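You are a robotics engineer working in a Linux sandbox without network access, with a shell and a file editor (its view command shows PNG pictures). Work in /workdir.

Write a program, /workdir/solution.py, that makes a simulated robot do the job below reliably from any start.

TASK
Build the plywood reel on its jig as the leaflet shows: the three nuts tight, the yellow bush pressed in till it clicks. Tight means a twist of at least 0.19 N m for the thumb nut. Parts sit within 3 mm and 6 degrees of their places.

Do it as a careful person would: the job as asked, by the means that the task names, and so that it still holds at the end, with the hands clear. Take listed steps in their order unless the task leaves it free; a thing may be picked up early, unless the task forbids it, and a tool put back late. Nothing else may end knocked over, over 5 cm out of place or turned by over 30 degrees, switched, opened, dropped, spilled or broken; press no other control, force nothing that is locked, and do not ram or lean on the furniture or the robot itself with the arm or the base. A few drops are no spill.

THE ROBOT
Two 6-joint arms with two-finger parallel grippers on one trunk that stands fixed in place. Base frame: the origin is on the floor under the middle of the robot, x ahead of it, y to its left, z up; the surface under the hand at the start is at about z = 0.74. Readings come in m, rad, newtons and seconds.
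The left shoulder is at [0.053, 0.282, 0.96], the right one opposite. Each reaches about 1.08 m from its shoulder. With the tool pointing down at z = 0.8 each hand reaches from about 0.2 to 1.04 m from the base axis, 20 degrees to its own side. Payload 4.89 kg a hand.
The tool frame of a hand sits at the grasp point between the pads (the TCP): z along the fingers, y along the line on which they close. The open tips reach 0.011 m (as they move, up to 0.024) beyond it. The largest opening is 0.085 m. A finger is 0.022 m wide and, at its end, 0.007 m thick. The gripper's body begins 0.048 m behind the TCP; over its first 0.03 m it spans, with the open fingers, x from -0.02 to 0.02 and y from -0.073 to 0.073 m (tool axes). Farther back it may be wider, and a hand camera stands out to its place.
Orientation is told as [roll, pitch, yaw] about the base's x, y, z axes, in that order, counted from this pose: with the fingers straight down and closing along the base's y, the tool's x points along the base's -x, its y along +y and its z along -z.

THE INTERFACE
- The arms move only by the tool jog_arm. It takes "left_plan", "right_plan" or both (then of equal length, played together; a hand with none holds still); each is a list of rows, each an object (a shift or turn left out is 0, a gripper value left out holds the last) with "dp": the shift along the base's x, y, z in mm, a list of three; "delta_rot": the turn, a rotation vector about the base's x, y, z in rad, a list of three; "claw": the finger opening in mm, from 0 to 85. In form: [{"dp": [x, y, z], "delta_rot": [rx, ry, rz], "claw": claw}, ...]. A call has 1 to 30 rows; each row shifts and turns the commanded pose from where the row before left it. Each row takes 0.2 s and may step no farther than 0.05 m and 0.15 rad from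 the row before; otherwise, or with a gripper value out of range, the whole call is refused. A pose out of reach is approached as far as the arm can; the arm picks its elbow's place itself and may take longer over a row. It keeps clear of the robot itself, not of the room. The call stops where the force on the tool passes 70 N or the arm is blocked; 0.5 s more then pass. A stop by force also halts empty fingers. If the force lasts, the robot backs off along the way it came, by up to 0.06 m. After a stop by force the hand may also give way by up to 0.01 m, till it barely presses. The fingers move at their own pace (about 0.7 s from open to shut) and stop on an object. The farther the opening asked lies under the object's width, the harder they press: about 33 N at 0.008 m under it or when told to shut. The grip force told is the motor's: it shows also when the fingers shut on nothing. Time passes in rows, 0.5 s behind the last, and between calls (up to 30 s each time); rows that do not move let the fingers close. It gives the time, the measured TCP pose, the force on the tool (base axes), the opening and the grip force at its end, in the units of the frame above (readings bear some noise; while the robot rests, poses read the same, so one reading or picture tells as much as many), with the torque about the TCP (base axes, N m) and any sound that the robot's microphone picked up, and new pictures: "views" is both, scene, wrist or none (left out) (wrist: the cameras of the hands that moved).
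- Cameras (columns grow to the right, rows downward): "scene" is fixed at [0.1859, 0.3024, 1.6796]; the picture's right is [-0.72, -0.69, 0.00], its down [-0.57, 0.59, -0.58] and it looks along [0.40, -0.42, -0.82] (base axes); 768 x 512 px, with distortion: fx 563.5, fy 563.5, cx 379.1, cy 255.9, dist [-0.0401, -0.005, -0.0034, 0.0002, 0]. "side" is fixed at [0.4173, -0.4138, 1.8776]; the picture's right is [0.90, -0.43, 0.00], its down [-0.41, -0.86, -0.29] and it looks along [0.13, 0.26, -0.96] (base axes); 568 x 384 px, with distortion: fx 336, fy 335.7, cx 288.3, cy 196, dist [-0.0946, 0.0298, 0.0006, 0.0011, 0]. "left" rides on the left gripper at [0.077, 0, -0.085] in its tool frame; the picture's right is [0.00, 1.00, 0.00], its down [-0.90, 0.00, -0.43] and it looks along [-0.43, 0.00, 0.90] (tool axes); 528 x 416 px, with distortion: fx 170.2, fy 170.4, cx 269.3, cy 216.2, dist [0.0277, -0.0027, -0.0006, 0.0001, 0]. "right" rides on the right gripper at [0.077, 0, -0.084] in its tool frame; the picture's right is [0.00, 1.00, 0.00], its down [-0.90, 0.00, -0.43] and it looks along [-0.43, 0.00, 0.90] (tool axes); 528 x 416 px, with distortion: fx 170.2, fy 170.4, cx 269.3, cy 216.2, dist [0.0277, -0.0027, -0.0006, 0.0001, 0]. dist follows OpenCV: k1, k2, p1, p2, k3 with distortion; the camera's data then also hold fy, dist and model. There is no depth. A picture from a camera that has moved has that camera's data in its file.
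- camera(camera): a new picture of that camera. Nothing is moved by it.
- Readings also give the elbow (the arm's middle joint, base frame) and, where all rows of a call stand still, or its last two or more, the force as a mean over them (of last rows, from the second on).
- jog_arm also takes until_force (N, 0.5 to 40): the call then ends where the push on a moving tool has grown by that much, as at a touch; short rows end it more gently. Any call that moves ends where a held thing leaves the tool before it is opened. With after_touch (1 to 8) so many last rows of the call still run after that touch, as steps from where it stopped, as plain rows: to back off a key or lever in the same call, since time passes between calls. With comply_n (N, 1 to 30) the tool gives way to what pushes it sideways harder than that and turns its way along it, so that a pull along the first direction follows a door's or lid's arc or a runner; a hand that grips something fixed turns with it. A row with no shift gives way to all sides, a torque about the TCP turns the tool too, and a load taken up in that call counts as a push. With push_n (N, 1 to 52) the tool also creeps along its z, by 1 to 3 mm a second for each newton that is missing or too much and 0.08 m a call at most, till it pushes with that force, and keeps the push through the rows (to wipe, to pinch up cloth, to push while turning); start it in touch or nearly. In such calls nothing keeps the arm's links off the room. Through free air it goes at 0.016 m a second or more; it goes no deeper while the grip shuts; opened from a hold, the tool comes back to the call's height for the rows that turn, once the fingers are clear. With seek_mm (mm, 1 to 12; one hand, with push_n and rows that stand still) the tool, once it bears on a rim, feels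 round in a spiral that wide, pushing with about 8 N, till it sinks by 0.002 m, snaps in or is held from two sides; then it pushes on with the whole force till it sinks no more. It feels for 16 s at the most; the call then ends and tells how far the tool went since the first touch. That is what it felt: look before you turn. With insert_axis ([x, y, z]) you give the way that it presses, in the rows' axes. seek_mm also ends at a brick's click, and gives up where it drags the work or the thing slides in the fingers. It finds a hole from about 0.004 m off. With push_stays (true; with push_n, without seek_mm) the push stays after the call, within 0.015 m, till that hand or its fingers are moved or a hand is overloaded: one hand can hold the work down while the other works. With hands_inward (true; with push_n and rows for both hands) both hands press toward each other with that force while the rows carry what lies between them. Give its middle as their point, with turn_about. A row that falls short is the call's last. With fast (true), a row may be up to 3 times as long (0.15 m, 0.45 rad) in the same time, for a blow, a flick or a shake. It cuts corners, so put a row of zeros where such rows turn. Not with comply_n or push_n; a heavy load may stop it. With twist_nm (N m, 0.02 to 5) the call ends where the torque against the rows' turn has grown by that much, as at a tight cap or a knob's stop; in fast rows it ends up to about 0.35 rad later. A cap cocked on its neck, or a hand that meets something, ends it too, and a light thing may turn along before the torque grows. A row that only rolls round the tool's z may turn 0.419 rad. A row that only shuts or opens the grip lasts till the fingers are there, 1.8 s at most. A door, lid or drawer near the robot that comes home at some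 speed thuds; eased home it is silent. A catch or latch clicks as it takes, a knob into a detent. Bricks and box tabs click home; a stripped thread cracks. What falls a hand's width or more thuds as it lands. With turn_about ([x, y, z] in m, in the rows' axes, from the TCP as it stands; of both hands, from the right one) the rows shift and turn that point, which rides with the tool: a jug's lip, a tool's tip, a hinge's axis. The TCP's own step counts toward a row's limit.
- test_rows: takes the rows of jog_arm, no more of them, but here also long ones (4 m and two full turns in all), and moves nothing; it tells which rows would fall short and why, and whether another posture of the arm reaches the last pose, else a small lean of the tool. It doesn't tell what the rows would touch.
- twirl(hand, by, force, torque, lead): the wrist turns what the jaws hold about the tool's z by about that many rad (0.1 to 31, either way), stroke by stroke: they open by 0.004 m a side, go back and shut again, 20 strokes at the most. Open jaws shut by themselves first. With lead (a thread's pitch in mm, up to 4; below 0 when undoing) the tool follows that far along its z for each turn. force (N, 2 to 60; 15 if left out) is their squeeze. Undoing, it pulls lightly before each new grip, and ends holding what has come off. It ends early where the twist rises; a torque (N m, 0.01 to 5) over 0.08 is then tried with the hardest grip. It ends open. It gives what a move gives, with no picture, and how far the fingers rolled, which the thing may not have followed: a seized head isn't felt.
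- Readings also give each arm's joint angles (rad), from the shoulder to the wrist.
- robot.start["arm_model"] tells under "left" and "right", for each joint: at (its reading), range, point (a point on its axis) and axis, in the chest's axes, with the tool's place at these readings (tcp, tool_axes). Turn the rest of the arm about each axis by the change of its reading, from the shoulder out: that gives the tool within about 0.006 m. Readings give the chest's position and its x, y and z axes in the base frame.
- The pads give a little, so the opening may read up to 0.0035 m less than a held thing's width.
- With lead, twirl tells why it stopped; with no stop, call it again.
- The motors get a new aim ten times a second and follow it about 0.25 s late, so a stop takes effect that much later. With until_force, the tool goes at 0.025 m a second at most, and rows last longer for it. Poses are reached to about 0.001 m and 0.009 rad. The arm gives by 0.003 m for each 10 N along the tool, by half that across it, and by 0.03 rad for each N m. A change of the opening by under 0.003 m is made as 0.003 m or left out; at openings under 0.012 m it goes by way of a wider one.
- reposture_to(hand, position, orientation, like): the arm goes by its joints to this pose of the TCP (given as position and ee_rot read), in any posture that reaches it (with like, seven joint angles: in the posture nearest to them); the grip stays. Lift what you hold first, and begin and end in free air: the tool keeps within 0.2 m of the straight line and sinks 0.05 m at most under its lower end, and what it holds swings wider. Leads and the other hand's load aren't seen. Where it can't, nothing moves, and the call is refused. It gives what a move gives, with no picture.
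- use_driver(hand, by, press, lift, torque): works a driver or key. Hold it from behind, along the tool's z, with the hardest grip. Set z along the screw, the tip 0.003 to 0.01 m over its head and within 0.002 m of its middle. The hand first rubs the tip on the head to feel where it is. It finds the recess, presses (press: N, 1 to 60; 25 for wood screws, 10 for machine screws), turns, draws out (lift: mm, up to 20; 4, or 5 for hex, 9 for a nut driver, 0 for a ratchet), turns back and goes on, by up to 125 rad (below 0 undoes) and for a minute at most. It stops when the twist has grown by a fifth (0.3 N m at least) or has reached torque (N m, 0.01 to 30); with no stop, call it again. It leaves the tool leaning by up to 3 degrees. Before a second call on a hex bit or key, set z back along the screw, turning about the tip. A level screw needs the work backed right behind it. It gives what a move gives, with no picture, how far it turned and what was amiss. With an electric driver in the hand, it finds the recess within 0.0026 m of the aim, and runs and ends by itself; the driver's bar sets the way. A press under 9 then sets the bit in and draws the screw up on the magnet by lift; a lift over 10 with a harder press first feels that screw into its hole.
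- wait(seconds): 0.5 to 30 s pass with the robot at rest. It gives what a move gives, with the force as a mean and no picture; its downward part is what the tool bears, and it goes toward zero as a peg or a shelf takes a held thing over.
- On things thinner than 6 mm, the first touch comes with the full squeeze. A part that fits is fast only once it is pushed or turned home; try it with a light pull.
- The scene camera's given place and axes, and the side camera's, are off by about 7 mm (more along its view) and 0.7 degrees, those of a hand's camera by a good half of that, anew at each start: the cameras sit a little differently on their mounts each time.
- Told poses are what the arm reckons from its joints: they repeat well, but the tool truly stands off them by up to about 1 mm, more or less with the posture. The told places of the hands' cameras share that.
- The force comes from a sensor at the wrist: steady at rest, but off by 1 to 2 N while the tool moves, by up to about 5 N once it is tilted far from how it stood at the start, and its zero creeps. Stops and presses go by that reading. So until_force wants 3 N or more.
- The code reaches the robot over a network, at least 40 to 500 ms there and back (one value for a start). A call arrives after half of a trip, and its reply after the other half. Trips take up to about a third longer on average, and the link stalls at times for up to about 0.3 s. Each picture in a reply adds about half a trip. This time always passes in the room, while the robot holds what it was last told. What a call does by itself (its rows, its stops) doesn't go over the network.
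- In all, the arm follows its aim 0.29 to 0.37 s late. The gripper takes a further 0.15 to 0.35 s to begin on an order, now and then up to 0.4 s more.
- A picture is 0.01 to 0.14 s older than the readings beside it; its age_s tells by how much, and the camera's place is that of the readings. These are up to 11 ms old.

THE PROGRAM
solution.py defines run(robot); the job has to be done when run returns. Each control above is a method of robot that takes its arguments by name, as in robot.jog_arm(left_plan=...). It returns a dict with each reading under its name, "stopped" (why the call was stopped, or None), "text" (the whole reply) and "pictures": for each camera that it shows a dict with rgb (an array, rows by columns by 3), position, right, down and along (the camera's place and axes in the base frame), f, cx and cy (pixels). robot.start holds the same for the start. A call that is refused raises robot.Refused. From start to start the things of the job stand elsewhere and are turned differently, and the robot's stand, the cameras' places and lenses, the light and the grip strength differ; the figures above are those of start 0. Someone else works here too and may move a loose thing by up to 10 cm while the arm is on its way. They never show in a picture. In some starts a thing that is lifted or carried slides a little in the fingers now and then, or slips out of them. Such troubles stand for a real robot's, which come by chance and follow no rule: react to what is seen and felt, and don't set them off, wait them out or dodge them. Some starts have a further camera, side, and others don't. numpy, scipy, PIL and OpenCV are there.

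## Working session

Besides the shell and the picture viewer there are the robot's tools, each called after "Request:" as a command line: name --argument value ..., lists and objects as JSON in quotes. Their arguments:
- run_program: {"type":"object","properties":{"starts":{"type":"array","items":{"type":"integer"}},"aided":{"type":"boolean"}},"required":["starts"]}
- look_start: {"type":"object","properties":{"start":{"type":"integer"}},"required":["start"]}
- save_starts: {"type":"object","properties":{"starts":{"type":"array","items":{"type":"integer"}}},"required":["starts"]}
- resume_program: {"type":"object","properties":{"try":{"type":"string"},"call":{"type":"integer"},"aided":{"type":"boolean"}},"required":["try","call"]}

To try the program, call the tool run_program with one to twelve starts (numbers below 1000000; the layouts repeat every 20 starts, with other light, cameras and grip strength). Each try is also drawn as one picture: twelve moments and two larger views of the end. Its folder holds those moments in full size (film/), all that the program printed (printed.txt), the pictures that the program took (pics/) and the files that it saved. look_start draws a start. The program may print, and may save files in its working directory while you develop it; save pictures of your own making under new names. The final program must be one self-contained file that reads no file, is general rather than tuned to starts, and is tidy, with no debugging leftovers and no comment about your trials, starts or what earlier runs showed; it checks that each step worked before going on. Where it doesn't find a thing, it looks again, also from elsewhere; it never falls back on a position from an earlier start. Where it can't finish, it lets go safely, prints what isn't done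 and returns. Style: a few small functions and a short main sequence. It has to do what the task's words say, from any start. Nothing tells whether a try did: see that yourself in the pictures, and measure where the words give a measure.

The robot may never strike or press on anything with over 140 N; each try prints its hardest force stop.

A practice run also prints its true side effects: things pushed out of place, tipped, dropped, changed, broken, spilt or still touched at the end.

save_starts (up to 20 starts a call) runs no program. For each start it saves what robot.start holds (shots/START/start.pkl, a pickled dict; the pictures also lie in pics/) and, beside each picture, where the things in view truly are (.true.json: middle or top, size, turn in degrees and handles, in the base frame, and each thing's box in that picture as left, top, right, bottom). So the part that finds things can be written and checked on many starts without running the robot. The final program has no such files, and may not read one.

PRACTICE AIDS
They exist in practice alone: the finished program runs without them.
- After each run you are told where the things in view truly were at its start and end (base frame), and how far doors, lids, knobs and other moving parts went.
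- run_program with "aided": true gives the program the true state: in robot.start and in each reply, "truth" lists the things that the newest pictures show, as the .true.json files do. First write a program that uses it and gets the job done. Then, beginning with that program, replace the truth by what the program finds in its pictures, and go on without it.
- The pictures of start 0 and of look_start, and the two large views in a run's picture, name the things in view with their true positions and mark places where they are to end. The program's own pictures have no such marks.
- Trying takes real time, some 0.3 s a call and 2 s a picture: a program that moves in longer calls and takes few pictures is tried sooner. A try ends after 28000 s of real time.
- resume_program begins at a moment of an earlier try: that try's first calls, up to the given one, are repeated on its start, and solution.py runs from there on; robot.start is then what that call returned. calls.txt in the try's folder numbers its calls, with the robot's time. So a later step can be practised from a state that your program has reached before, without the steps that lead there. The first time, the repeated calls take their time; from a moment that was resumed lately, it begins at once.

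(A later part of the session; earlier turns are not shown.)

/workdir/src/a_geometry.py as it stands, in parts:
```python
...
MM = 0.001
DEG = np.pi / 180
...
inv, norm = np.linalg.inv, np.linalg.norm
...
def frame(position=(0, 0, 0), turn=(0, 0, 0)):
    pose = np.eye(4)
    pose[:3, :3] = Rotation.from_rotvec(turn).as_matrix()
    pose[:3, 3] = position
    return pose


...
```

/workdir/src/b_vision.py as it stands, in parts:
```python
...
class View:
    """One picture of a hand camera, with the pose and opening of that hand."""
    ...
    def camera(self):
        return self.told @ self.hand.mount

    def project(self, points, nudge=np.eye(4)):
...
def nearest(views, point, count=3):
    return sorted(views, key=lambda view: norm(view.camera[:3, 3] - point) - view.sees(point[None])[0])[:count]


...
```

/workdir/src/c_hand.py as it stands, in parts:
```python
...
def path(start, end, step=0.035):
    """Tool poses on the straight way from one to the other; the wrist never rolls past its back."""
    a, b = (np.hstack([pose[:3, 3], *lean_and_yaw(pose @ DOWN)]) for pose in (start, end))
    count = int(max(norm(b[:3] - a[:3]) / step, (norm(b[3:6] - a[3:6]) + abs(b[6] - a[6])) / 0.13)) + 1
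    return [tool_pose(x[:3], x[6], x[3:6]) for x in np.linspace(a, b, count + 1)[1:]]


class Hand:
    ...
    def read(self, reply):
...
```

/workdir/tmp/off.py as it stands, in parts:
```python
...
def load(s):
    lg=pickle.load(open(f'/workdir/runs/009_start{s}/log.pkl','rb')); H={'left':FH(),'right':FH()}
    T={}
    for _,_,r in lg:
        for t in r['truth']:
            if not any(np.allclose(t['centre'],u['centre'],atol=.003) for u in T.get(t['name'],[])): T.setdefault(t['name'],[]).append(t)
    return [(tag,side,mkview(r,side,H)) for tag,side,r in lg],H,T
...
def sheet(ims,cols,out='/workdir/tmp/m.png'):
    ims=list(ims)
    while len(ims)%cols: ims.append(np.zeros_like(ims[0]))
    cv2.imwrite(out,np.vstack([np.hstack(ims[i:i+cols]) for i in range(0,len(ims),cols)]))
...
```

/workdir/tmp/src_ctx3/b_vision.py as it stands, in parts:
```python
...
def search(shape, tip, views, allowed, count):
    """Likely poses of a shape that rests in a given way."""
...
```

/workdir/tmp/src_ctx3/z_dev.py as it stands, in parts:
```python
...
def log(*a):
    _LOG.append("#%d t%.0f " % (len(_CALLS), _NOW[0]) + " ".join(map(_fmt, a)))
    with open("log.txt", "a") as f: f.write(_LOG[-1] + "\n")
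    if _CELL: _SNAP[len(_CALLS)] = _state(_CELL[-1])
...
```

```bash
cd /workdir; cat src/e_plans.py src/f_steps.py src/z_dev.py
```

```text
# ---------------------------------------------------------------- planning

# The hand, its pose in the part's frame, the width between its pads, and the pose that the part is taken to.
Plan = namedtuple("Plan", "cost hand grasp width goal")

# Lines along a part (radius, angle, foot, top) on whose two sides the pads can hold it: how wide it is
# there, at which yaws they close, and how far askew they may be.
Line = namedtuple("Line", "radius angle foot top width yaws skews", defaults=[range(0, 360, 30), [0]])
LINES = {UPPER: [Line(0, 0, 20, 37.5, 35)], TUBE: [Line(0, 0, 0, 99, 32)], NUT: [Line(0, 0, 5, 21, 24.5)],
         BUSH: [Line(0, 0, 14, 25, 35.5), Line(0, 0, 0, 14, 26)],
         STAVE: [Line(65.9, 0, 0, 99.8, 70.7, (0, 180), (-16, -8, 0, 8, 16)),
                 *[Line(69.5, angle, 0, 99.8, 11, (90, 270)) for angle in (-21, 0, 21)]]}


def grasps(shape):
    """Tool poses in the part's frame, along its axis, from which it can be put into its seat."""
    yaws = (-90, 90) if shape is STAVE else range(-180, 180, 15)
    return [tool_pose(np.multiply(HANDLING[shape].point, MM), yaw * DEG) for yaw in yaws]


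@cache
def holds(shape):
    """All ways to hold a part: (tool pose in its frame, width, how weak the hold is)."""
    found = []
    for line in LINES[shape]:
        tip, boxes = fingertip(line.width), gripper(line.width + 4)
        sides = grid([0], [-line.width / 2, line.width / 2], np.arange(line.foot, line.top + 0.1)) * MM
        for z, yaw, skew, pitch, depth in grid(spread(line.foot, line.top, 24, 2), line.yaws, line.skews,
                                               range(0, 360, 15), (-3, -1, 1, 3, 5, 8, 13)):
            axis = frame(polar(line.radius * MM, line.angle * DEG), (line.angle + yaw) * DEG * UP)
            grasp = backed(frame(z * MM * UP, skew * DEG * UP) @ frame(turn=(0, pitch * DEG, 0)), (tip - depth) * MM)
            across, _, along = apply(inv(grasp), sides).T / MM
            lengths = ((abs(across) < 10) & (along < tip - 1) & (along > tip - 25)).reshape(2, -1).sum(1)
            if lengths.min() >= 4 and lengths.max() >= 9 and gap(boxes, axis @ grasp, shape.cloud) > 0:
                found.append((axis @ grasp, line.width, 20 / lengths.mean() + abs(skew) / 20 + ramp(depth, 6, -3)))
    return found


def standoff(shape, grasp):
    """How far back from a grasp the fingertips are well clear of the part."""
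    x, y, z = apply(inv(grasp), shape.cloud).T
    return 0.04 - z[(abs(x) < 0.015) & (abs(y) < 0.045)].min()


def lean_cost(tool, width):
    """How awkward a tool pose is by its lean and by its nearness to the table."""
    lean = np.arccos(np.clip(-tool[2, 2], -1, 1))
    room = table_gap(gripper(width), tool) if lean < 80 * DEG else -1
    return 1.5 * lean ** 2 + ramp(room, 4 * MM, 0) if room > 0 else np.inf


def cost(hand, tool, width, points):
    """How awkward it is to grip at this tool pose, to come to it along the tool's axis and to leave it upward."""
    leaning = lean_cost(tool, width)
    if leaning == np.inf or not hand.reaches(tool) or not hand.reaches(backed(tool, 0.012)):
        return np.inf
    around, boxes = near(points, tool[:3, 3], 0.4), gripper(width + 12)
    room = gap(gripper(width), tool, around) + 1 * MM
    for pose in tool, backed(tool, 0.02), backed(tool, 0.04), raised(tool, 0.03), raised(tool, 0.07):
        room = min(room, gap(boxes, pose, around))
        if room < 1 * MM:
            return np.inf
    if wrist_gap(hand, tool, around) < 15 * MM:
        return np.inf
    snags = sum(norm(snag[:3, 3] - tool[:3, 3]) < 0.06 and norm(rotvec(inv(snag) @ tool)) < 0.3 for snag in hand.snags)
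    return (leaning + snags + 3 * ramp(room, 10 * MM, 0) + abs(lean_and_yaw(tool @ DOWN)[1])
            + norm(tool[:3, 3] - hand.shoulder))


def cheapest(plans):
    return sorted((plan for plan in plans if plan.cost < np.inf), key=lambda plan: plan.cost)


def plan_mount(cell, part, start, goal):
    """The ways to take a part from a pose straight to its seat, the best first."""
    shape, width, points = part.shape, HANDLING[part.shape].width, cell.obstacles(part)
    goals = [goal @ spin(angle) for angle in np.arange(0, 2 * np.pi - 0.01, shape.symmetry or 15 * DEG)]
    plans = []
    for hand in cell.hands:
        picks = cheapest(Plan(cost(hand, start @ grasp, width, points), hand, grasp, width, None) for grasp in grasps(shape))
        plans += [pick._replace(cost=pick.cost + cost(hand, goal @ pick.grasp, width, points), goal=goal)
                  for pick in picks[:None if shape.symmetry else 1] for goal in goals]
    return cheapest(plans)


def plan_rest(cell, part, picks, rests):
    """For each free spot, the best way to put a part there in one of some resting poses; the best first."""
    points = cell.obstacles(part)
    ways = cheapest(pick._replace(cost=pick.cost + lean_cost(rest @ pick.grasp, pick.width), goal=rest)
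                    for pick in picks for rest in rests)
    ways = [way for k, way in enumerate(ways) if k in (0, 1, 3, 7, 15, 30, 60, 120)]
    plans = []
    for spot in cell.free_spots(part):
        goals = [(way, frame(spot, yaw * DEG * UP) @ way.goal) for way in ways for yaw in range(0, 360, 30)]
        plans += cheapest(way._replace(cost=way.cost + cost(way.hand, goal @ way.grasp, way.width, points), goal=goal)
                          for way, goal in goals)[:1]
    return cheapest(plans)


def on_end(shape):
    return [resting(shape, tip) for tip in ((0, np.pi) if shape.reversible else (0,))]


def plan_move(cell, part, goal=None):
    """A way to stand a part on a free spot, from which it can go to the goal if there is one.

    Where one grip cannot get it upright, it is laid on its side.
    """
    shape, points = part.shape, cell.obstacles(part)
    if not shape.symmetry:
        part.pose = part.pose @ spin(np.arctan2(part.pose[2, 1], part.pose[2, 0]))
    picks = cheapest(Plan(cost(hand, part.pose @ grasp, width, points) + weakness, hand, grasp, width, None)
                     for grasp, width, weakness in holds(shape) for hand in cell.hands)
    plans = plan_rest(cell, part, picks, on_end(shape))
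    log("plan_move", shape.name, part.middle, len(picks), len(plans))  # dev
    if not plans and part.pose[2, 2] < 0.9:
        sides = [resting(shape, np.pi / 2) @ spin(angle * DEG) for angle in range(0, 360, 180 if shape.symmetry else 30)]
        plans, goal = plan_rest(cell, part, picks, sides), None
    return next((plan for plan in plans if goal is None or plan_mount(cell, part, shape.righted(plan.goal), goal)), None)


# ---------------------------------------------------------------- picking and placing

def confirm(cell, hand, part, shift, rise):
    """Fits a part to a new picture; it has to be about where it was thought to be."""
    views = [hand.look().screened(cell.obstacles(part))]
    pose = refine(part.shape, part.pose, views, part.slack(shift, rise))
    log("confirm", part.shape.name, inv(part.pose) @ pose, support(part.shape, pose, views))  # dev
    if support(part.shape, pose, views) < 0.45:
        raise Retry(f"the {part.shape.name} is not where it was", part)
    part.pose = pose


def pick(cell, part, plan):
    hand, back = plan.hand, standoff(part.shape, plan.grasp)
    log("pick", hand.side, part.shape.name, plan.cost, plan.width, part.pose @ plan.grasp @ DOWN, plan.goal @ plan.grasp @ DOWN)  # dev
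    cell.travel(hand, backed(part.pose @ plan.grasp, back), plan.width + 14)
    confirm(cell, hand, part, 4, 1.5)
    hand.move(backed(part.pose @ plan.grasp, back - 0.008))
    hand.move(part.pose @ plan.grasp, touch=8)
    confirm(cell, hand, part, 2, 1)
    off = inv(part.pose @ plan.grasp) @ hand.pose
    if norm(off[:3, 3]) > 4.5 * MM:
        raise Retry(f"the fingers met something on their way to the {part.shape.name}")
    hand.claw(0)
    log("gripped", part.shape.name, hand.side, hand.opening, off)  # dev
    if abs(hand.opening - plan.width) > 3.5:
        raise Retry(f"the {part.shape.name} is not in the fingers as it should be", part)
    hand.part, hand.grasp = part, plan.grasp @ frame(off[:3, 3] * [1, 0, 1], rotvec(off) * [0, 1, 0])


def measure_grasp(hand, view, tilt):
    """Finds how the part sits in the fingers. It may have slid between the pads; a stave does so along its arc."""
    shape, held = hand.part.shape, hand.part.pose

    def slid(across, down):
        if shape is STAVE and hand.opening < 20:
            return held @ frame((0, 0, -down * MM), (0, 0, across / HANDLING[STAVE].point[0]))
        return view.tool @ frame((across * MM, 0, down * MM)) @ inv(hand.grasp)

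    def fitted(slide, within):
        pose = refine(shape, slid(*slide), [view], slack, view.tool, (2, 1.5)) if within == 1 else slid(*slide)
        return support(shape, pose, [view], within) - min(0.003 * np.dot(slide, slide), 0.06), pose

    slack = (0.6, 0.5, 0.6, 0.3, tilt, 2 if shape is UPPER else 0.5)
    slides = grid(np.arange(-7.5, 8, 1.5), np.arange(-6, 31 if shape.reversible else 10, 1.5))
    slides = sorted(slides, key=lambda slide: -fitted(slide, 1.5)[0])
    quality, pose = max((fitted(slide, 1) for slide in [(0, 0), *slides[:6]]), key=lambda fit: fit[0])
    log("in hand", shape.name, inv(view.tool) @ pose @ hand.grasp, quality, fitted((0, 0), 1)[0], slides[0])  # dev
    hand.part.pose, hand.grasp = pose, inv(pose) @ view.tool


def release(hand):
    """Opens the fingers and draws them back."""
    back = standoff(hand.part.shape, hand.grasp) if hand.part else 0.04
    hand.part = None
    if hand.squeeze > 3:
        hand.claw(hand.opening + 13)
    hand.move(backed(hand.pose, back))


def set_down(cell, hand, goal):
    """Puts the held part on the table."""
    part = hand.part
    cell.travel(hand, raised(goal, 0.035) @ hand.grasp)
    measure_grasp(hand, hand.look(), 3)
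    stopped = hand.move(raised(goal, -0.004) @ hand.grasp, touch=4)
    log("set down", stopped, inv(goal) @ part.pose)  # dev
    release(hand)
    part.pose = part.shape.righted(goal)
    confirm(cell, hand, part, 3, 1)


def local_goal(hand, place, view):
    """The seat as this picture shows it, on the flange that holds it."""
    shape = hand.part.shape
    base, pose = (UPPER, raised(hand.jig, 0.1)) if shape in (NUT, BUSH) else (LOWER, hand.jig)
    fit = pose if shape is UPPER else refine(base, pose, [view], (0.7, 0.7, 0.01, 0.01, 0.01, 0.2), reaches=(2, 1.5))
    log("base", inv(pose) @ fit, support(base, fit, [view]))  # dev
    return fit @ inv(pose) @ hand.jig @ place


def align(hand, pose):
    """Brings the held part to a pose as exactly as the joints allow."""
    foot = hand.part.shape.middle * [1, 1, 0]
    for _ in range(4):
        hand.move(pose @ hand.grasp)
        hand.look()
        miss = (apply(hand.part.pose, foot) - apply(pose, foot))[:2]
        log("align", miss / MM)  # dev
        if norm(miss) < 0.5 * MM:
            break


def insert(cell, hand, place):
    """Carries the held part to its place on the jig and lowers it in, feeling for the way where it bears."""
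    part, shape = hand.part, hand.part.shape
    depth = HANDLING[shape].depth * MM
    outside = frame((0.015 if shape is STAVE else 0, 0, 0))
    above = depth + (0.04 if shape.reversible else 0.018)
    cell.travel(hand, raised(hand.jig @ place @ outside, above) @ hand.grasp)
    for tilt in 0.6, 1.5, 1.5:
        view = hand.look()
        measure_grasp(hand, view, tilt)
        goal = local_goal(hand, place, view)
        if not hand.move(raised(goal @ outside, depth + 0.008) @ hand.grasp, touch=6):
            align(hand, raised(goal, depth + 0.004))
            stopped = hand.move(raised(hand.pose, -part.off(goal)[2] - 0.5 * MM), touch=6)
            log("lowered", stopped, part.off(goal)[2] / MM, hand.reply[hand.side + "_wrist_force"])  # dev
            if part.off(goal)[2] > 2 * MM:
                hand.jog([{}, {}], push_n=12, seek_mm=3)
                log("sought", (hand.reply["stopped"] or "")[30:70], part.off(goal)[2] / MM, inv(goal) @ part.pose)  # dev
            if part.off(goal)[2] < 2 * MM:
                return
            outside = np.eye(4)
        hand.move(raised(hand.pose, depth + 0.012))
    raise Retry(f"the {shape.name} does not go into its seat")


def relocate(cell, part, goal=None):
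    """Moves a part to a free spot of the table, if there is a way; tells whether there was."""
    plan = plan_move(cell, part, goal)
    if plan:
        pick(cell, part, plan)
        set_down(cell, plan.hand, plan.goal)
    return plan is not None


def seat_part(cell, part, seat):
    """Takes a part straight to its seat, if there is a way, and sees that it sits; tells whether there was."""
    plans = plan_mount(cell, part, part.pose, cell.jig @ seat.place) if part.shape is seat.shape else []
    for plan in plans[:1]:
        hand, place = plan.hand, inv(cell.jig) @ plan.goal
        pick(cell, part, plan)
        insert(cell, hand, place)
        release(hand)
        part.pose = hand.jig @ place
        confirm(cell, hand, part, 1, 3)
        if not cell.sits(part, seat):
            raise Retry(f"the {part.shape.name} is not down in its seat", part)
        part.seat = seat
    return bool(plans)


def hand_over(cell, place, opening):
    """Brings the better placed hand, pointing down, over a point."""
    plans = cheapest(Plan(cost(hand, tool_pose(place), opening, cell.fixtures), hand, None, opening, None)
                     for hand in cell.hands)
    if not plans:
        raise GiveUp("the reel is out of reach")
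    cell.travel(plans[0].hand, tool_pose(place + 0.035 * UP), opening)
    return plans[0].hand


# ---------------------------------------------------------------- the leaflet's steps

def mount(cell, seat):
    """Fills a seat, or first clears the jig of a fallen part or stands a part where a hand can take it."""
    loose = sorted((part for part in cell.parts if not part.seat), key=lambda part: norm(part.off(cell.jig)[:2]))
    strays = [part for part in loose if len(near(part.cloud, cell.jig[:3, 3], 0.125))]
    fitting = [part for part in loose if part.shape is seat.shape]
    if not (any(seat_part(cell, part, seat) or relocate(cell, part) for part in strays)
            or any(seat_part(cell, part, seat) for part in fitting)
            or any(relocate(cell, part, cell.jig @ seat.place) for part in fitting)):
        raise Retry(f"no {seat.shape.name} is found that a hand can take to its place", next(iter(fitting), None))


def inspect(cell, seat):
    """Looks everything over before the upper flange hides the barrel."""
    cell.part_in(seat).rounds += 1
    cell.take_stock(cell.jig[:3, 3])


def tighten(cell, seat):
    """Screws a nut down till the twist rises, and sees that it is down on the flange."""
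    nut, grip = cell.part_in(seat), np.multiply(HANDLING[NUT].point, MM)
    hand = hand_over(cell, apply(nut.pose, grip), 38)
    confirm(cell, hand, nut, 1, 1)
    if hand.move(tool_pose(apply(nut.pose, grip)), touch=8):
        raise Retry("the fingers met something on their way to a nut")
    for _ in range(5):
        stop = hand.twirl()
        log("twirled", stop, hand.pose, hand.reply.get("heard"), [l for l in hand.reply["text"].splitlines() if "rolled" in l or "strokes" in l])  # dev
        if stop:
            break
    hand.claw(38)
    hand.unwind()
    hand.move(raised(hand.pose, 0.03))
    nut.pose = raised(hand.jig @ seat.place, -6 * MM)
    confirm(cell, hand, nut, 1, 3)
    if "twist" not in (stop or "") or nut.off(hand.jig @ seat.place)[2] > -2.5 * MM:
        raise Retry("a nut does not come tight", nut)
    nut.rounds += 1


def press(cell, seat):
    """Presses the bush home with the fingertips on its head, till it clicks."""
    bush = cell.part_in(seat)
    tool = tool_pose(apply(bush.pose, (0, 0, BUSH.height + fingertip(18) * MM)))
    hand = hand_over(cell, tool[:3, 3], 18)
    hand.move(raised(tool, 0.008))
    hand.move(raised(tool, -0.002), touch=8)
    for force in 18, 29, 38, 45, 52:
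        if not cell.heard("snap"):
            hand.jog([{}] * 8, push_n=force)
            log("pressed", force, hand.force, inv(tool) @ hand.pose, [h.sounds for h in cell.hands], hand.reply["stopped"])  # dev
    hand.jog([{"dp": [0, 0, 30]}])
    hand.move(raised(tool, 0.03), 50)
    confirm(cell, hand, bush, 1, 3)
    if not cell.heard("snap"):
        raise Retry("the bush does not click")
    bush.rounds += 1


# Each step, and how often the part in that seat has been worked on once it is done.
STEPS = [*[(mount, seat, 0) for seat in SEATS[:7]], (inspect, SEATS[6], 1),
         *[(mount, seat, 0) for seat in SEATS[7:11]],
         *[(tighten, seat, rounds) for rounds in (1, 2) for seat in SEATS[8:11]],
         (mount, SEATS[11], 0), (press, SEATS[11], 1)]


def steps_left(cell):
    return [(step, seat) for step, seat, rounds in STEPS if not cell.part_in(seat) or cell.part_in(seat).rounds < rounds]


def let_go(hand):
    """Lowers what the hand holds onto whatever lies below, and takes the hand off."""
    if hand.part:
        hand.move(raised(hand.pose, TABLE - hand.pose[2, 3]), touch=5)
    release(hand)


def recover(cell, fault):
    """After a fault: frees the hand that was at work and finds everything anew."""
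    lost = getattr(fault, "part", None)
    hand = max(cell.hands, key=lambda hand: norm(hand.pose[:3, 3] - hand.home[:3, 3]))
    hand.snags.append(hand.pose)
    held = Plan(0, hand, hand.grasp, hand.opening, None)
    plans = hand.part and plan_rest(cell, hand.part, [held], on_end(hand.part.shape))
    if plans:
        set_down(cell, hand, plans[0].goal)
    else:
        let_go(hand)
    cell.parts = [part for part in cell.parts if part is not lost]
    cell.take_stock(hand.snags[-1][:3, 3])


def build(cell, troubles):
    """Works through the steps; after a fault it recovers and goes on with the first step that is left."""
    fault, faults = None, Counter()
    for _ in range(60):
        if not steps_left(cell):
            return
        try:
            if fault:
                recover(cell, fault)
                fault = None
            else:
                step, seat = steps_left(cell)[0]
                log("STEP", step.__name__, seat.name)  # dev
                step(cell, seat)
        except troubles as error:
            log("RETRY", error)  # dev
            print("RETRY", len(_CALLS), str(error)[:70])  # dev
            fault, kind = error, (str(error), len(steps_left(cell)))
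            faults[kind] += 1
            if faults[kind] > 3 or sum(faults.values()) > 15:
                raise GiveUp(error) from error


def run(robot):
    cell, troubles = Cell(robot), (Retry, robot.Refused)
    try:
        cell.set_up()
        build(cell, troubles)
    except (GiveUp, *troubles) as reason:
        print("Stopped:", reason)
    for hand in cell.hands:
        with suppress(*troubles):
            if hand.squeeze > 3:
                let_go(hand)
        with suppress(*troubles):
            cell.travel(hand, hand.home, 85)
    left = [f"{step.__name__} {seat.name}" for step, seat in steps_left(cell)]
    print("Not done: " + ", ".join(dict.fromkeys(left)) if left else "The reel is built.")


# ---------------------------------------------------------------- dev
import pickle, traceback, time as _time
_LOG, _CALLS, _NOW = [], [], [0.0]
def _fmt(x):
    if isinstance(x, np.ndarray) and x.shape == (4, 4):
        return "<%s|%s>" % (" ".join("%.1f" % v for v in x[:3, 3] * 1000), " ".join("%.1f" % v for v in rotvec(x) / DEG))
    if isinstance(x, np.ndarray):
        return "[" + " ".join("%.3f" % v if abs(x).max() < 1.2 and len(x) == 3 else "%.1f" % v for v in x) + "]"
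    if isinstance(x, (list, tuple)):
        return "(" + " ".join(map(_fmt, x)) + ")"
    if isinstance(x, (float, np.floating)):
        return "%.2f" % x
    return str(x)
def log(*a):
    _LOG.append("#%d t%.0f " % (len(_CALLS), _NOW[0]) + " ".join(map(_fmt, a)))
    with open("log.txt", "a") as f: f.write(_LOG[-1] + "\n")
    if _CELL: _SNAP[len(_CALLS)] = _state(_CELL[-1])
_SNAP = {}
def _state(c):
    return dict(mounts={h.side: h.mount for h in c.hands}, lenses={h.side: [np.mean(h.lenses, 0)] if h.lenses else [] for h in c.hands}, jig=c.jig, jigs={h.side: h.jig for h in c.hands}, ground=c.ground, fixtures=c.fixtures,
                parts=[(p.shape.name, p.pose, p.seat and p.seat.name) for p in c.parts], held={h.side: (c.parts.index(h.part), h.grasp) for h in c.hands if h.part})
def restore(robot, name, call=None):
    d = pickle.load(open("/workdir/runs/" + name + "/log.pkl", "rb"))
    st = d["state"] if call is None or "snaps" not in d else d["snaps"][max(k for k in d["snaps"] if k <= call)]
    robot.start = {**pickle.load(open("/workdir/shots/0/start.pkl", "rb")), **d.get("start", {}), **robot.start}
    c = Cell(robot); c.jig, c.ground, c.fixtures = st["jig"], st["ground"], st["fixtures"]
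    sh = {s.name: s for s in HANDLING}; se = {s.name: s for s in SEATS}
    for n, pose, seat in st["parts"]:
        p = Part(sh[n], pose); p.seat = seat and se.get(seat, Seat(seat, None, None)); c.parts.append(p)
    for h in c.hands:
        h.jig = st.get("jigs", {}).get(h.side, c.jig)
        h.mount, h.lenses = st["mounts"][h.side], list(st["lenses"][h.side])
        if h.side in st.get("held", {}): h.part, h.grasp = c.parts[st["held"][h.side][0]], st["held"][h.side][1]
    return c
class _Spy:
    def __init__(s, robot): s.r, s.start, s.Refused = robot, robot.start, robot.Refused
    def __getattr__(s, name):
        def call(**kw):
            rep = getattr(s.r, name)(**kw)
            slim = {k: v for k, v in rep.items() if k != "pictures"}
            slim["pictures"] = {c: {k: v for k, v in p.items() if k != "rgb"} for c, p in (rep.get("pictures") or {}).items()}
            _CALLS.append((name, kw, slim)); _NOW[0] = rep.get("time", _NOW[0])
            return rep
        return call
_run, _Cell, _CELL = run, Cell, []
class Cell(_Cell):
    def __init__(s, robot): _Cell.__init__(s, robot); _CELL.append(s)
def run(robot):
    t0 = _time.time()
    try:
        (_dev if "_dev" in globals() else _run)(_Spy(robot))
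    except Exception:
        log("CRASH", traceback.format_exc()[-900:]); print(_LOG[-1][-300:])
    finally:
        pickle.dump(dict(calls=_CALLS, state=_state(_CELL[-1]), snaps=_SNAP, start={k: v for k, v in robot.start.items() if k in ("arm_model", "chest position", "truth")}), open("log.pkl", "wb"))
        print("retries", sum("RETRY" in l for l in _LOG), "real %.0f s" % (_time.time() - t0))
```

```bash
cd /workdir; cat tmp/off.py tmp/ds.py tmp/e9.py tmp/both.sh tmp/ed.py; free -m; ls runs/018_start121 runs/018_start118; tail -30 runs/018_start121/log.txt | cut -c1-220
```

```text
# offline helpers
import pickle, glob, time, sys
import numpy as np
np.set_printoptions(suppress=True,linewidth=200,precision=2)
for f in sorted(glob.glob('/workdir/src/[a-y]_*.py')): exec(compile(open(f).read(),f,'exec'))
class FH:
    def __init__(s): s.mount=np.eye(4)
def toolpose(rep,side):
    p=np.eye(4); p[:3,:3]=Rotation.from_euler('xyz',rep[side+'_ee_rot']).as_matrix()@np.diag([-1.,1,-1]); p[:3,3]=rep[side+'_position']; return p
def mkview(rep,side,H):
    h=H[side]; h.pose=toolpose(rep,side); h.opening=rep[side+'_opening']*1000
    p=rep['pictures'][side]; told=frame(p['position'],Rotation.from_matrix(np.column_stack([p['right'],p['down'],p['along']])).as_rotvec())
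    return View(p,told,h)
def load(s):
    lg=pickle.load(open(f'/workdir/runs/009_start{s}/log.pkl','rb')); H={'left':FH(),'right':FH()}
    T={}
    for _,_,r in lg:
        for t in r['truth']:
            if not any(np.allclose(t['centre'],u['centre'],atol=.003) for u in T.get(t['name'],[])): T.setdefault(t['name'],[]).append(t)
    return [(tag,side,mkview(r,side,H)) for tag,side,r in lg],H,T
def six(p): return np.r_[p[:3,3]*1000,rotvec(p)/DEG]
def draw(view,items,z=3,crop=None,reach=1.5,fingers=False):
    im=cv2.resize(view.picture['rgb'][...,::-1].copy(),None,fx=z,fy=z,interpolation=cv2.INTER_CUBIC)
    allp=[]
    for shape,pose in items:
        shown,n,found,shift,cl=view.edges(shape,pose,reach)
        px=view.project(apply(pose,shape.point[shown])); allp.append(px)
        for p,s,c in zip(px,shift,cl):
            cv2.circle(im,tuple(np.round(((p+.5)*z-.5)*16).astype(int)),16,(0,255,0) if c>.2 and abs(s)<1 else (0,0,255),-1,cv2.LINE_AA,4)
    if fingers:
        for b in view.fingers:
            c=grid(*b.T); px=view.project(apply(view.tool,c))
            cv2.polylines(im,[cv2.convexHull(((px+.5)*z).astype(np.int32))],True,(255,255,0),1)
    if crop:
        a=np.vstack(allp)
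        if len(a)==0: return np.zeros((crop,crop,3),np.uint8)
        c=(a.min(0)+a.max(0))/2*z; h=max((a.max(0)-a.min(0)).max()*z/2+8*z,20*z)
        im=cv2.resize(cv2.getRectSubPix(im,(int(2*h),int(2*h)),tuple(map(float,c))),(crop,crop),interpolation=cv2.INTER_AREA)
    return im
def sheet(ims,cols,out='/workdir/tmp/m.png'):
    ims=list(ims)
    while len(ims)%cols: ims.append(np.zeros_like(ims[0]))
    cv2.imwrite(out,np.vstack([np.hstack(ims[i:i+cols]) for i in range(0,len(ims),cols)]))
def calibrate_off(V,H,T):
    j=T['lower reel flange'][0]['centre']; out={}
    for side in H:
        vs=[v for t,s,v in V if t=='cal' and s==side]
        p=frame([j[0]+.004,j[1]-.003,.75])
        p=refine(LOWER,p,vs,(10,10,1,.05,.05,.5),reaches=(12,8,5,3,2),hand=H[side])
        out[side]=refine(LOWER,p,vs,(10,10,1,.05,.05,2),reaches=(2,1.5,1.5),hand=H[side])
    return out
def calibrate_off(V,H,T):
    j=T['lower reel flange'][0]['centre']; out={}
    for side in H:
        vs=[v for t,s,v in V if t in('cal','survey') and s==side]
        p=frame([j[0]+.004,j[1]-.003,.75])
        p=refine(LOWER,p,vs,(10,10,1,.05,.05,.5),reaches=(12,8,5,3,2),hand=H[side])
        out[side]=refine(LOWER,p,vs,(10,10,1,.05,.05,2),reaches=(2,1.5,1.5),hand=H[side])
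    return out
def wallmiss(shape,pose,views,reach=2):
    """per sample: how far (mm) the real edge lies outward along the wall normal"""
    rows=[]
    for v in views:
        shown,n,found,shift,cl=v.edges(shape,pose,reach)
        P=apply(pose,shape.point[shown]); W=shape.wall[shown]@pose[:3,:3].T
        g=((v.project(P+1e-4*W)-v.project(P))*n).sum(1)*10
        gz=((v.project(P+1e-4*pose[:3,2])-v.project(P))*n).sum(1)*10
        ok=(cl>.3)&(abs(g)>.3)
        rows.append(np.c_[shown,shift,g,gz][ok])
    return np.vstack(rows)
def groups(shape,rows,minn=15):
    i=rows[:,0].astype(int); r=np.hypot(*shape.point[i,:2].T)*1000; z=shape.point[i,2]*1000
    radial=abs((shape.wall[i,:2]*shape.point[i,:2]).sum(1))/(r/1000)>.9999
    key=[('sm',round(a,1),0) if shape.smooth[k] else (('arc' if abs(shape.face[k,2])>.5 else 'v'),round(a,1),round(b,1) if abs(shape.face[k,2])>.5 else 0) if c else ('other',round(a/20)*20,round(b,1) if abs(shape.face[k,2])>.5 else -1) for k,a,b,c in zip(i,r,z,radial)]
    for k in sorted(set(key)):
        m=np.array([q==k for q in key])
        if m.sum()<minn: continue
        A=rows[m][:,2:4]; y=rows[m][:,1]; w=np.ones(len(y))
        for _ in range(8):
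            x=np.linalg.solve((A.T*w)@A+np.eye(2)*.3,(A.T*w)@y); w=1/(1+((y-A@x)/.3)**2)
        print('   ',k,m.sum(),'dr(med) %.2f'%np.median(y/A[:,0]),'dr,dz',x)

exec(open('/workdir/src/z_dev.py').read().split('def log')[0])
def log(*a): print(" ".join(map(_fmt,a)))
SH={s.name:s for s in (LOWER,UPPER,STAVE,TUBE,NUT,BUSH)}
class Run:
    def __init__(s,name):
        s.dir='/workdir/runs/'+name; d=pickle.load(open(s.dir+'/log.pkl','rb')); s.calls=d['calls']; s.state=d['state']; s.H={k:FH() for k in ('left','right')}
        for k in s.H: s.H[k].mount=s.state['mounts'][k]; s.H[k].side=k
        s.pics=[i+1 for i,c in enumerate(s.calls) if c[2]['pictures']]
        import os; s.files=sorted(f for f in os.listdir(s.dir+'/pics') if f.endswith(('left.png','right.png')) and not f.startswith('000'))
        s.files.sort(key=lambda f:int(f.split('_')[0])); s.files=s.files[-len(s.pics):]
    def view(s,n):
        n=max(k for k in s.pics if k<=n); rep=s.calls[n-1][2]; side=list(rep['pictures'])[0]; p=dict(rep['pictures'][side])
        p['rgb']=cv2.imread(s.dir+'/pics/'+s.files[s.pics.index(n)])[...,::-1].copy()
        told=frame(p['position'],Rotation.from_matrix(np.column_stack([p['right'],p['down'],p['along']])).as_rotvec())
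        h=s.H[side]; lens=np.mean(s.state['lenses'][side],0); h.pose=told@inv(frame(lens[:3,3],rotvec(lens))); h.opening=rep[side+'_opening']*1000
        return View(p,told,h)
    def views(s,a,b): return [s.view(n) for n in s.pics if a<=n<=b]
    def img(s,n,box=(134,110,404,380),size=400):
        im=s.view(n).picture['rgb'][...,::-1]
        if box: im=im[box[1]:box[3],box[0]:box[2]]
        im=cv2.resize(im,(size,int(size*im.shape[0]/im.shape[1])),interpolation=cv2.INTER_CUBIC); cv2.putText(im,s.dir[-7:]+' #%d'%n,(4,16),0,.55,(0,0,255),1); return im
exec(open('/workdir/tmp/off.py').read())
import os
DS=[]
for s in (81,82,83,87,88,95):
    p=f'/workdir/runs/015_start{s}/records.pkl'
    if os.path.exists(p):
        for k,r in enumerate(pickle.load(open(p,'rb'))): DS.append((s,k,r))
if __name__=='__main__' and 'list' in sys.argv:
    for s,k,r in DS:
        R=Run(f'015_start{s}')
        T={}
        for n in range(r['first'],r['last']):
            for t in R.calls[n][2].get('truth',[]): T[(t['name'],tuple(np.round(t['centre'],3)))]=t
        known=[apply(p,SH[n].middle) for n,p,_ in r['known']]
        print(s,k,r['name'],r['first'],r['last'],r['place'])
        for (n,c),t in T.items():
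            if any(w in n for w in ('stave','nut','bush','tube','upper')) and not any(norm(np.array(c)-q)<.008 for q in known):
                print('     ',n,c,{k:v for k,v in t.items() if k not in('name','centre','box','boxes','size')})
# replay of the search on real drops (aided runs) and on the run-015 dataset
exec(open('/workdir/tmp/ev.py').read())
import re
L=[]
def log(*a): L.append(a)
def cell_from(st):
    c=Cell(FakeRobot); c.jig,c.ground,c.fixtures=st['jig'],st['ground'],st['fixtures']
    se={s.name:s for s in SEATS}
    for n,p,seat in st['parts']:
        q=Part(SH[n],p); q.seat=se.get(seat); c.parts.append(q)
    for h in c.hands: h.jig=c.jig
    return c
def truths(R,n,shape): return [t for t in R.calls[n-1][2].get('truth',[]) if NAMES.get(t['name']) is shape]
def show(p,q,T):
    e=min((err(p.shape,p.pose,t) for t in T),default=(999,0)); return 'err %4.0fmm %3.0fdeg q %.2f'%(*e,q)
jobs=[]
for name in sorted(os.listdir('runs')):
    if any(name.startswith(a) for a in sys.argv[2:]) and os.path.exists(f'runs/{name}/log.txt') and name[:3]!='015':
        lines=open(f'runs/{name}/log.txt').read().splitlines(); last=None; fits=[]
        for l in lines:
            n=int(l[1:].split()[0]) if l.startswith('#') else 0
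            if 'RETRY' in l or 'STEP inspect' in l: last=n; fits=[]
            m=re.search(r'best fit (\w+( flange)?)',l)
            if m:
                fits.append(n)
                if len(fits)==2: jobs.append((name,last,*fits,SH[m[1]]))
if '015' in sys.argv: jobs+=[(s,k) for s,k,r in DS]
for job in jobs[int(sys.argv[1])::2]:
    t0=time.time()
    if len(job)==2:
        R,views,known,T,r=case(*job); c=mkcell(R,known); shape=SH[r['name']]
        # only the newest drop is unknown: earlier fallen parts are added from the cache
        F={**pickle.load(open('tmp/fallen0.pkl','rb')),**pickle.load(open('tmp/fallen1.pkl','rb'))}
        T=[t for t in T if NAMES[t['name']] is shape]
        if not T: continue
        g,q=c.seek(shape,views[5:],r['place'],.3); out=show(g,q,T)
        g,q=c.seek(shape,nearest(views,g.middle,9),g.middle,.06,[g.pose]); print('015',job,shape.name,out,'|',show(g,q,T),'%.0fs'%(time.time()-t0),flush=True); continue
    name,a,b,e,shape=job; R=Run(name); d=pickle.load(open(f'runs/{name}/log.pkl','rb')); c=cell_from(d['snaps'][b])
    rep=R.calls[a-1][2]; place=min((np.array(rep[s+'_position']) for s in ('left','right')),key=lambda p:abs(p[2]-.85)+abs(abs(p[1])-.1)*.2)
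    T=[t for t in truths(R,b,shape)+truths(R,e,shape) if not any(norm(p.middle-t['centre'])<.008 for p in c.parts)]
    g,q=c.seek(shape,R.views(a+1,b),place,.3); out=show(g,q,T)
    g,q=c.seek(shape,nearest(R.views(a+1,e),g.middle,9),g.middle,.06,[g.pose])
    print(name,a,shape.name,out,'|',show(g,q,T),'%.0fs'%(time.time()-t0),flush=True)
export OMP_NUM_THREADS=1 OPENBLAS_NUM_THREADS=1
f=$1; shift
python3 $f 0 "$@" > tmp/o0 2>&1 & python3 $f 1 "$@" > tmp/o1 2>&1; wait; sort tmp/o0 tmp/o1
def sub(p,*pairs):
    p='/workdir/src/'+p; s=open(p).read()
    for a,b in pairs:
        if isinstance(a,tuple): a=s[s.index(a[0]):s.index(a[1],s.index(a[0]))] if a[1] else s[s.index(a[0]):]
        assert s.count(a)==1,(p,a,s.count(a)); s=s.replace(a,b)
    open(p,'w').write(s)
               total        used        free      shared  buff/cache   available
Mem:            3984         363        3418          13         432        3620
Swap:              0           0           0
runs/018_start118:
calls.txt
film
film.png
log.pkl
log.txt
pics
printed.txt
solution.py

runs/018_start121:
calls.txt
film
film.png
log.txt
pics
printed.txt
solution.py
#285 t584 gripped nut right 24.80 <-0.4 0.1 0.9|0.3 0.1 0.2>
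#289 t591 in hand nut <1.0 -0.4 -1.3|-0.0 -1.4 -0.0> 0.81 0.79 [0.0 0.0]
#290 t593 set down True <0.1 0.3 1.2|0.1 0.1 -0.2>
#293 t597 confirm nut <0.2 0.7 -0.6|-0.0 -0.0 0.0> 0.86
#293 t597 STEP mount nut 3
#293 t597 pick right nut 1.33 24.50 <504.4 -399.5 768.4|-0.0 -0.0 0.0> <546.4 -98.6 903.0|0.0 -0.0 15.0>
#295 t601 confirm nut <-0.0 -0.2 -0.3|-0.0 0.0 0.0> 0.84
#298 t604 confirm nut <0.0 -0.2 0.3|-0.0 0.0 -0.0> 0.71
#299 t606 gripped nut right 24.40 <0.5 -0.2 0.3|-0.2 -0.0 0.3>
#301 t610 RETRY the nut slipped out of the fingers
#329 t658 still there upper flange [0.574 -0.050 0.869] [-0.024 -0.160 0.451] 0.86
#329 t658 still there bush [0.468 0.190 0.752] [0.030 0.154 0.640] 0.88
#329 t658 still there nut [0.547 -0.002 0.883] [0.307 -0.411 0.106] 0.80
#329 t658 still there nut [0.630 -0.051 0.883] [1.117 -0.933 -1.178] 0.77
#329 t658 best fit nut [0.529 -0.232 0.749] 5.73 0.46 0.67
#340 t698 best fit nut [0.529 -0.231 0.749] 4.03 0.72 0.94
#340 t698 STEP mount nut 3
#340 t698 pick right nut 3.57 24.50 <527.7 -231.5 767.6|-0.4 -4.1 29.1> <546.4 -98.6 903.0|0.0 -0.0 15.0>
#343 t719 confirm nut <0.0 0.2 0.0|0.9 0.4 -0.0> 0.84
#346 t722 confirm nut <0.2 -0.5 -0.0|0.6 0.2 -0.0> 0.69
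#347 t724 gripped nut right 24.40 <1.4 0.2 -0.3|-0.1 -0.5 -0.0>
#348 t726 RETRY the nut slipped out of the fingers
#376 t773 still there upper flange [0.574 -0.050 0.869] [0.011 -0.124 0.631] 0.86
#376 t773 still there bush [0.468 0.190 0.752] [-0.065 0.131 0.644] 0.88
#376 t773 still there nut [0.547 -0.002 0.883] [0.175 -0.257 -0.123] 0.80
#376 t773 still there nut [0.630 -0.051 0.883] [0.998 -0.800 -1.122] 0.76
#376 t773 best fit nut [0.545 -0.248 0.753] 157.44 0.34 0.44
#387 t809 best fit nut [0.543 -0.249 0.753] 169.59 0.43 0.53
#413 t871 best fit nut [0.543 -0.249 0.753] 172.68 0.42 0.51
#424 t923 best fit nut [0.542 -0.251 0.751] 163.49 0.47 0.57
```

```bash
cd /workdir; sed -n '340,352p' runs/018_start121/calls.txt | cut -c1-250; ls runs/018_start121/pics | tail -40; cat runs/018_start121/pics/$(ls runs/018_start121/pics | grep json | tail -1); cat tmp/ev.py | head -50
```

```text
340 698.1 s jog_arm
341 715.4 s jog_arm
342 717.7 s jog_arm
343 718.6 s jog_arm
344 719.7 s jog_arm
345 721.4 s jog_arm
346 722.4 s jog_arm
347 724.2 s jog_arm
348 725.9 s jog_arm
349 727.5 s jog_arm
350 728.7 s jog_arm
351 730.3 s jog_arm
352 733.1 s jog_arm
452_right.json
452_right.png
454_right.json
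454_right.png
456_right.json
456_right.png
458_right.json
458_right.png
460_right.json
460_right.png
464_right.json
464_right.png
466_right.json
466_right.png
468_right.json
468_right.png
470_right.json
470_right.png
472_right.json
472_right.png
477_left.json
477_left.png
479_left.json
479_left.png
482_left.json
482_left.png
484_left.json
484_left.png
486_left.json
486_left.png
491_right.json
491_right.png
493_right.json
493_right.png
495_right.json
495_right.png
497_right.json
497_right.png
499_right.json
499_right.png
{"position": [0.559, 0.0297, 1.135], "right": [0.3904, 0.9207, -0.0012], "down": [0.8302, -0.3515, 0.4325], "along": [0.3978, -0.1699, -0.9016], "f": 170.2, "cx": 269.3, "cy": 216.2, "fy": 170.4, "dist": [0.0277, -0.0027, -0.0006, 0.0001, 0], "model": "radial", "age_s": 0.033}exec(open('/workdir/tmp/ds.py').read())
NAMES={'barrel stave':STAVE,'arbor tube':TUBE,'thumb nut':NUT,'arbor bush':BUSH,'upper reel flange':UPPER}
def case(s,k):
    r=[r for a,b,r in DS if (a,b)==(s,k)][0]; R=Run(f'015_start{s}')
    T=[]
    for n in range(r['last']-1,r['first']-1,-1):
        for t in R.calls[n][2].get('truth',[]):
            if t['name'] in NAMES and not any(u['name']==t['name'] and norm(np.subtract(u['centre'],t['centre']))<.006 for u in T): T.append(t)
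    known=[];
    for n,p,seat in r['known']:
        m=apply(p,SH[n].middle); hit=[t for t in T if NAMES[t['name']] is SH[n] and norm(t['centre']-m)<.008]
        if hit or seat: known.append((SH[n],p))
        for t in hit: T.remove(t)
    return R,R.views(r['first']+1,r['last']),known,T,r
def cloud_of(R,known):
    fx=R.state['fixtures']
    return np.vstack([fx]+[apply(p,s.cloud) for s,p in known])
def err(shape,pose,t):
    tilt=np.degrees(np.arccos(np.clip(pose[2,2],-1,1)))
    d=abs(tilt-t['tilt'])
    if shape in (STAVE,TUBE): d=min(d,abs(180-tilt-t['tilt']))
    return norm(apply(pose,shape.middle)-t['centre'])*1000,d
class FakeRobot:
    start=pickle.load(open('/workdir/shots/0/start.pkl','rb'))
def mkcell(R,known,seats=None):
    c=Cell(FakeRobot); c.jig,c.ground,c.fixtures=R.state['jig'],R.state['ground'],R.state['fixtures']
    for h in c.hands: h.jig=c.jig
    for s,p in known:
        q=Part(s,p); q.seat=next((x for x in SEATS if c.sits(q,x)),None); c.parts.append(q)
    return c
```

```bash
cd /workdir; grep calibrated runs/018_start121/log.txt; cat > tmp/j.py <<'E'
exec(open('/workdir/tmp/ev.py').read())
import json,re
def jviews(name,nums):
    H={}
    for l in open(f'/workdir/runs/{name}/log.txt'):
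        m=re.search(r'calibrated (\w+) <([^|]*)\|([^>]*)>',l)
        if m:
            h=FH(); h.side=m[1]; h.mount=frame(np.array(m[2].split(),float)*MM,np.array(m[3].split(),float)*DEG); H[m[1]]=h
    out=[]
    for f in sorted(glob.glob(f'/workdir/runs/{name}/pics/*t.json')):
        b=os.path.basename(f); n=int(b.split('_')[0]); side=b.split('_')[1][:-5]
        if n not in nums or side not in H: continue
        p=json.load(open(f)); p['rgb']=cv2.imread(f[:-4]+'png')[...,::-1].copy()
        told=frame(p['position'],Rotation.from_matrix(np.column_stack([p['right'],p['down'],p['along']])).as_rotvec())
        lens=np.eye(4); lens[:3,:3]=np.column_stack([[0,1,0],[-.9026,0,-.4305],[-.4305,0,.9026]]); lens[:3,3]=[.077,0,-.0845]
        h=H[side]; h.pose=told@inv(lens); h.opening=85
        v=View(p,told,h); v.n=n; out.append(v)
    return out
def crop(v,pt,half=25,size=300):
    c=v.project(np.array([pt]))[0]
    im=cv2.getRectSubPix(v.picture['rgb'][...,::-1].copy(),(2*half,2*half),tuple(map(float,c)))
    im=cv2.resize(im,(size,size),interpolation=cv2.INTER_CUBIC); cv2.putText(im,'#%d %.0f'%(getattr(v,'n',0),1000*norm(v.camera[:3,3]-pt)),(4,16),0,.55,(0,0,255),1); return im
E
cat > tmp/x1.py <<'E'
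exec(open('/workdir/tmp/j.py').read())
V=jviews('018_start121',range(376,430))
pt=np.array([.541,-.249,.753])
V=nearest(V,pt,10)
sheet([crop(v,pt) for v in V],5)
E
python3 tmp/x1.py
```

```text
#36 t73 calibrated right <-1.2 -1.0 -3.6|-0.3 -0.2 0.1> <574.8 -50.7 750.0|-0.0 -0.0 -0.1> 0.94
#49 t105 calibrated left <-1.0 5.6 -4.5|-0.3 0.1 -0.3> <574.4 -50.0 750.0|0.0 -0.0 -0.0> 0.93
```

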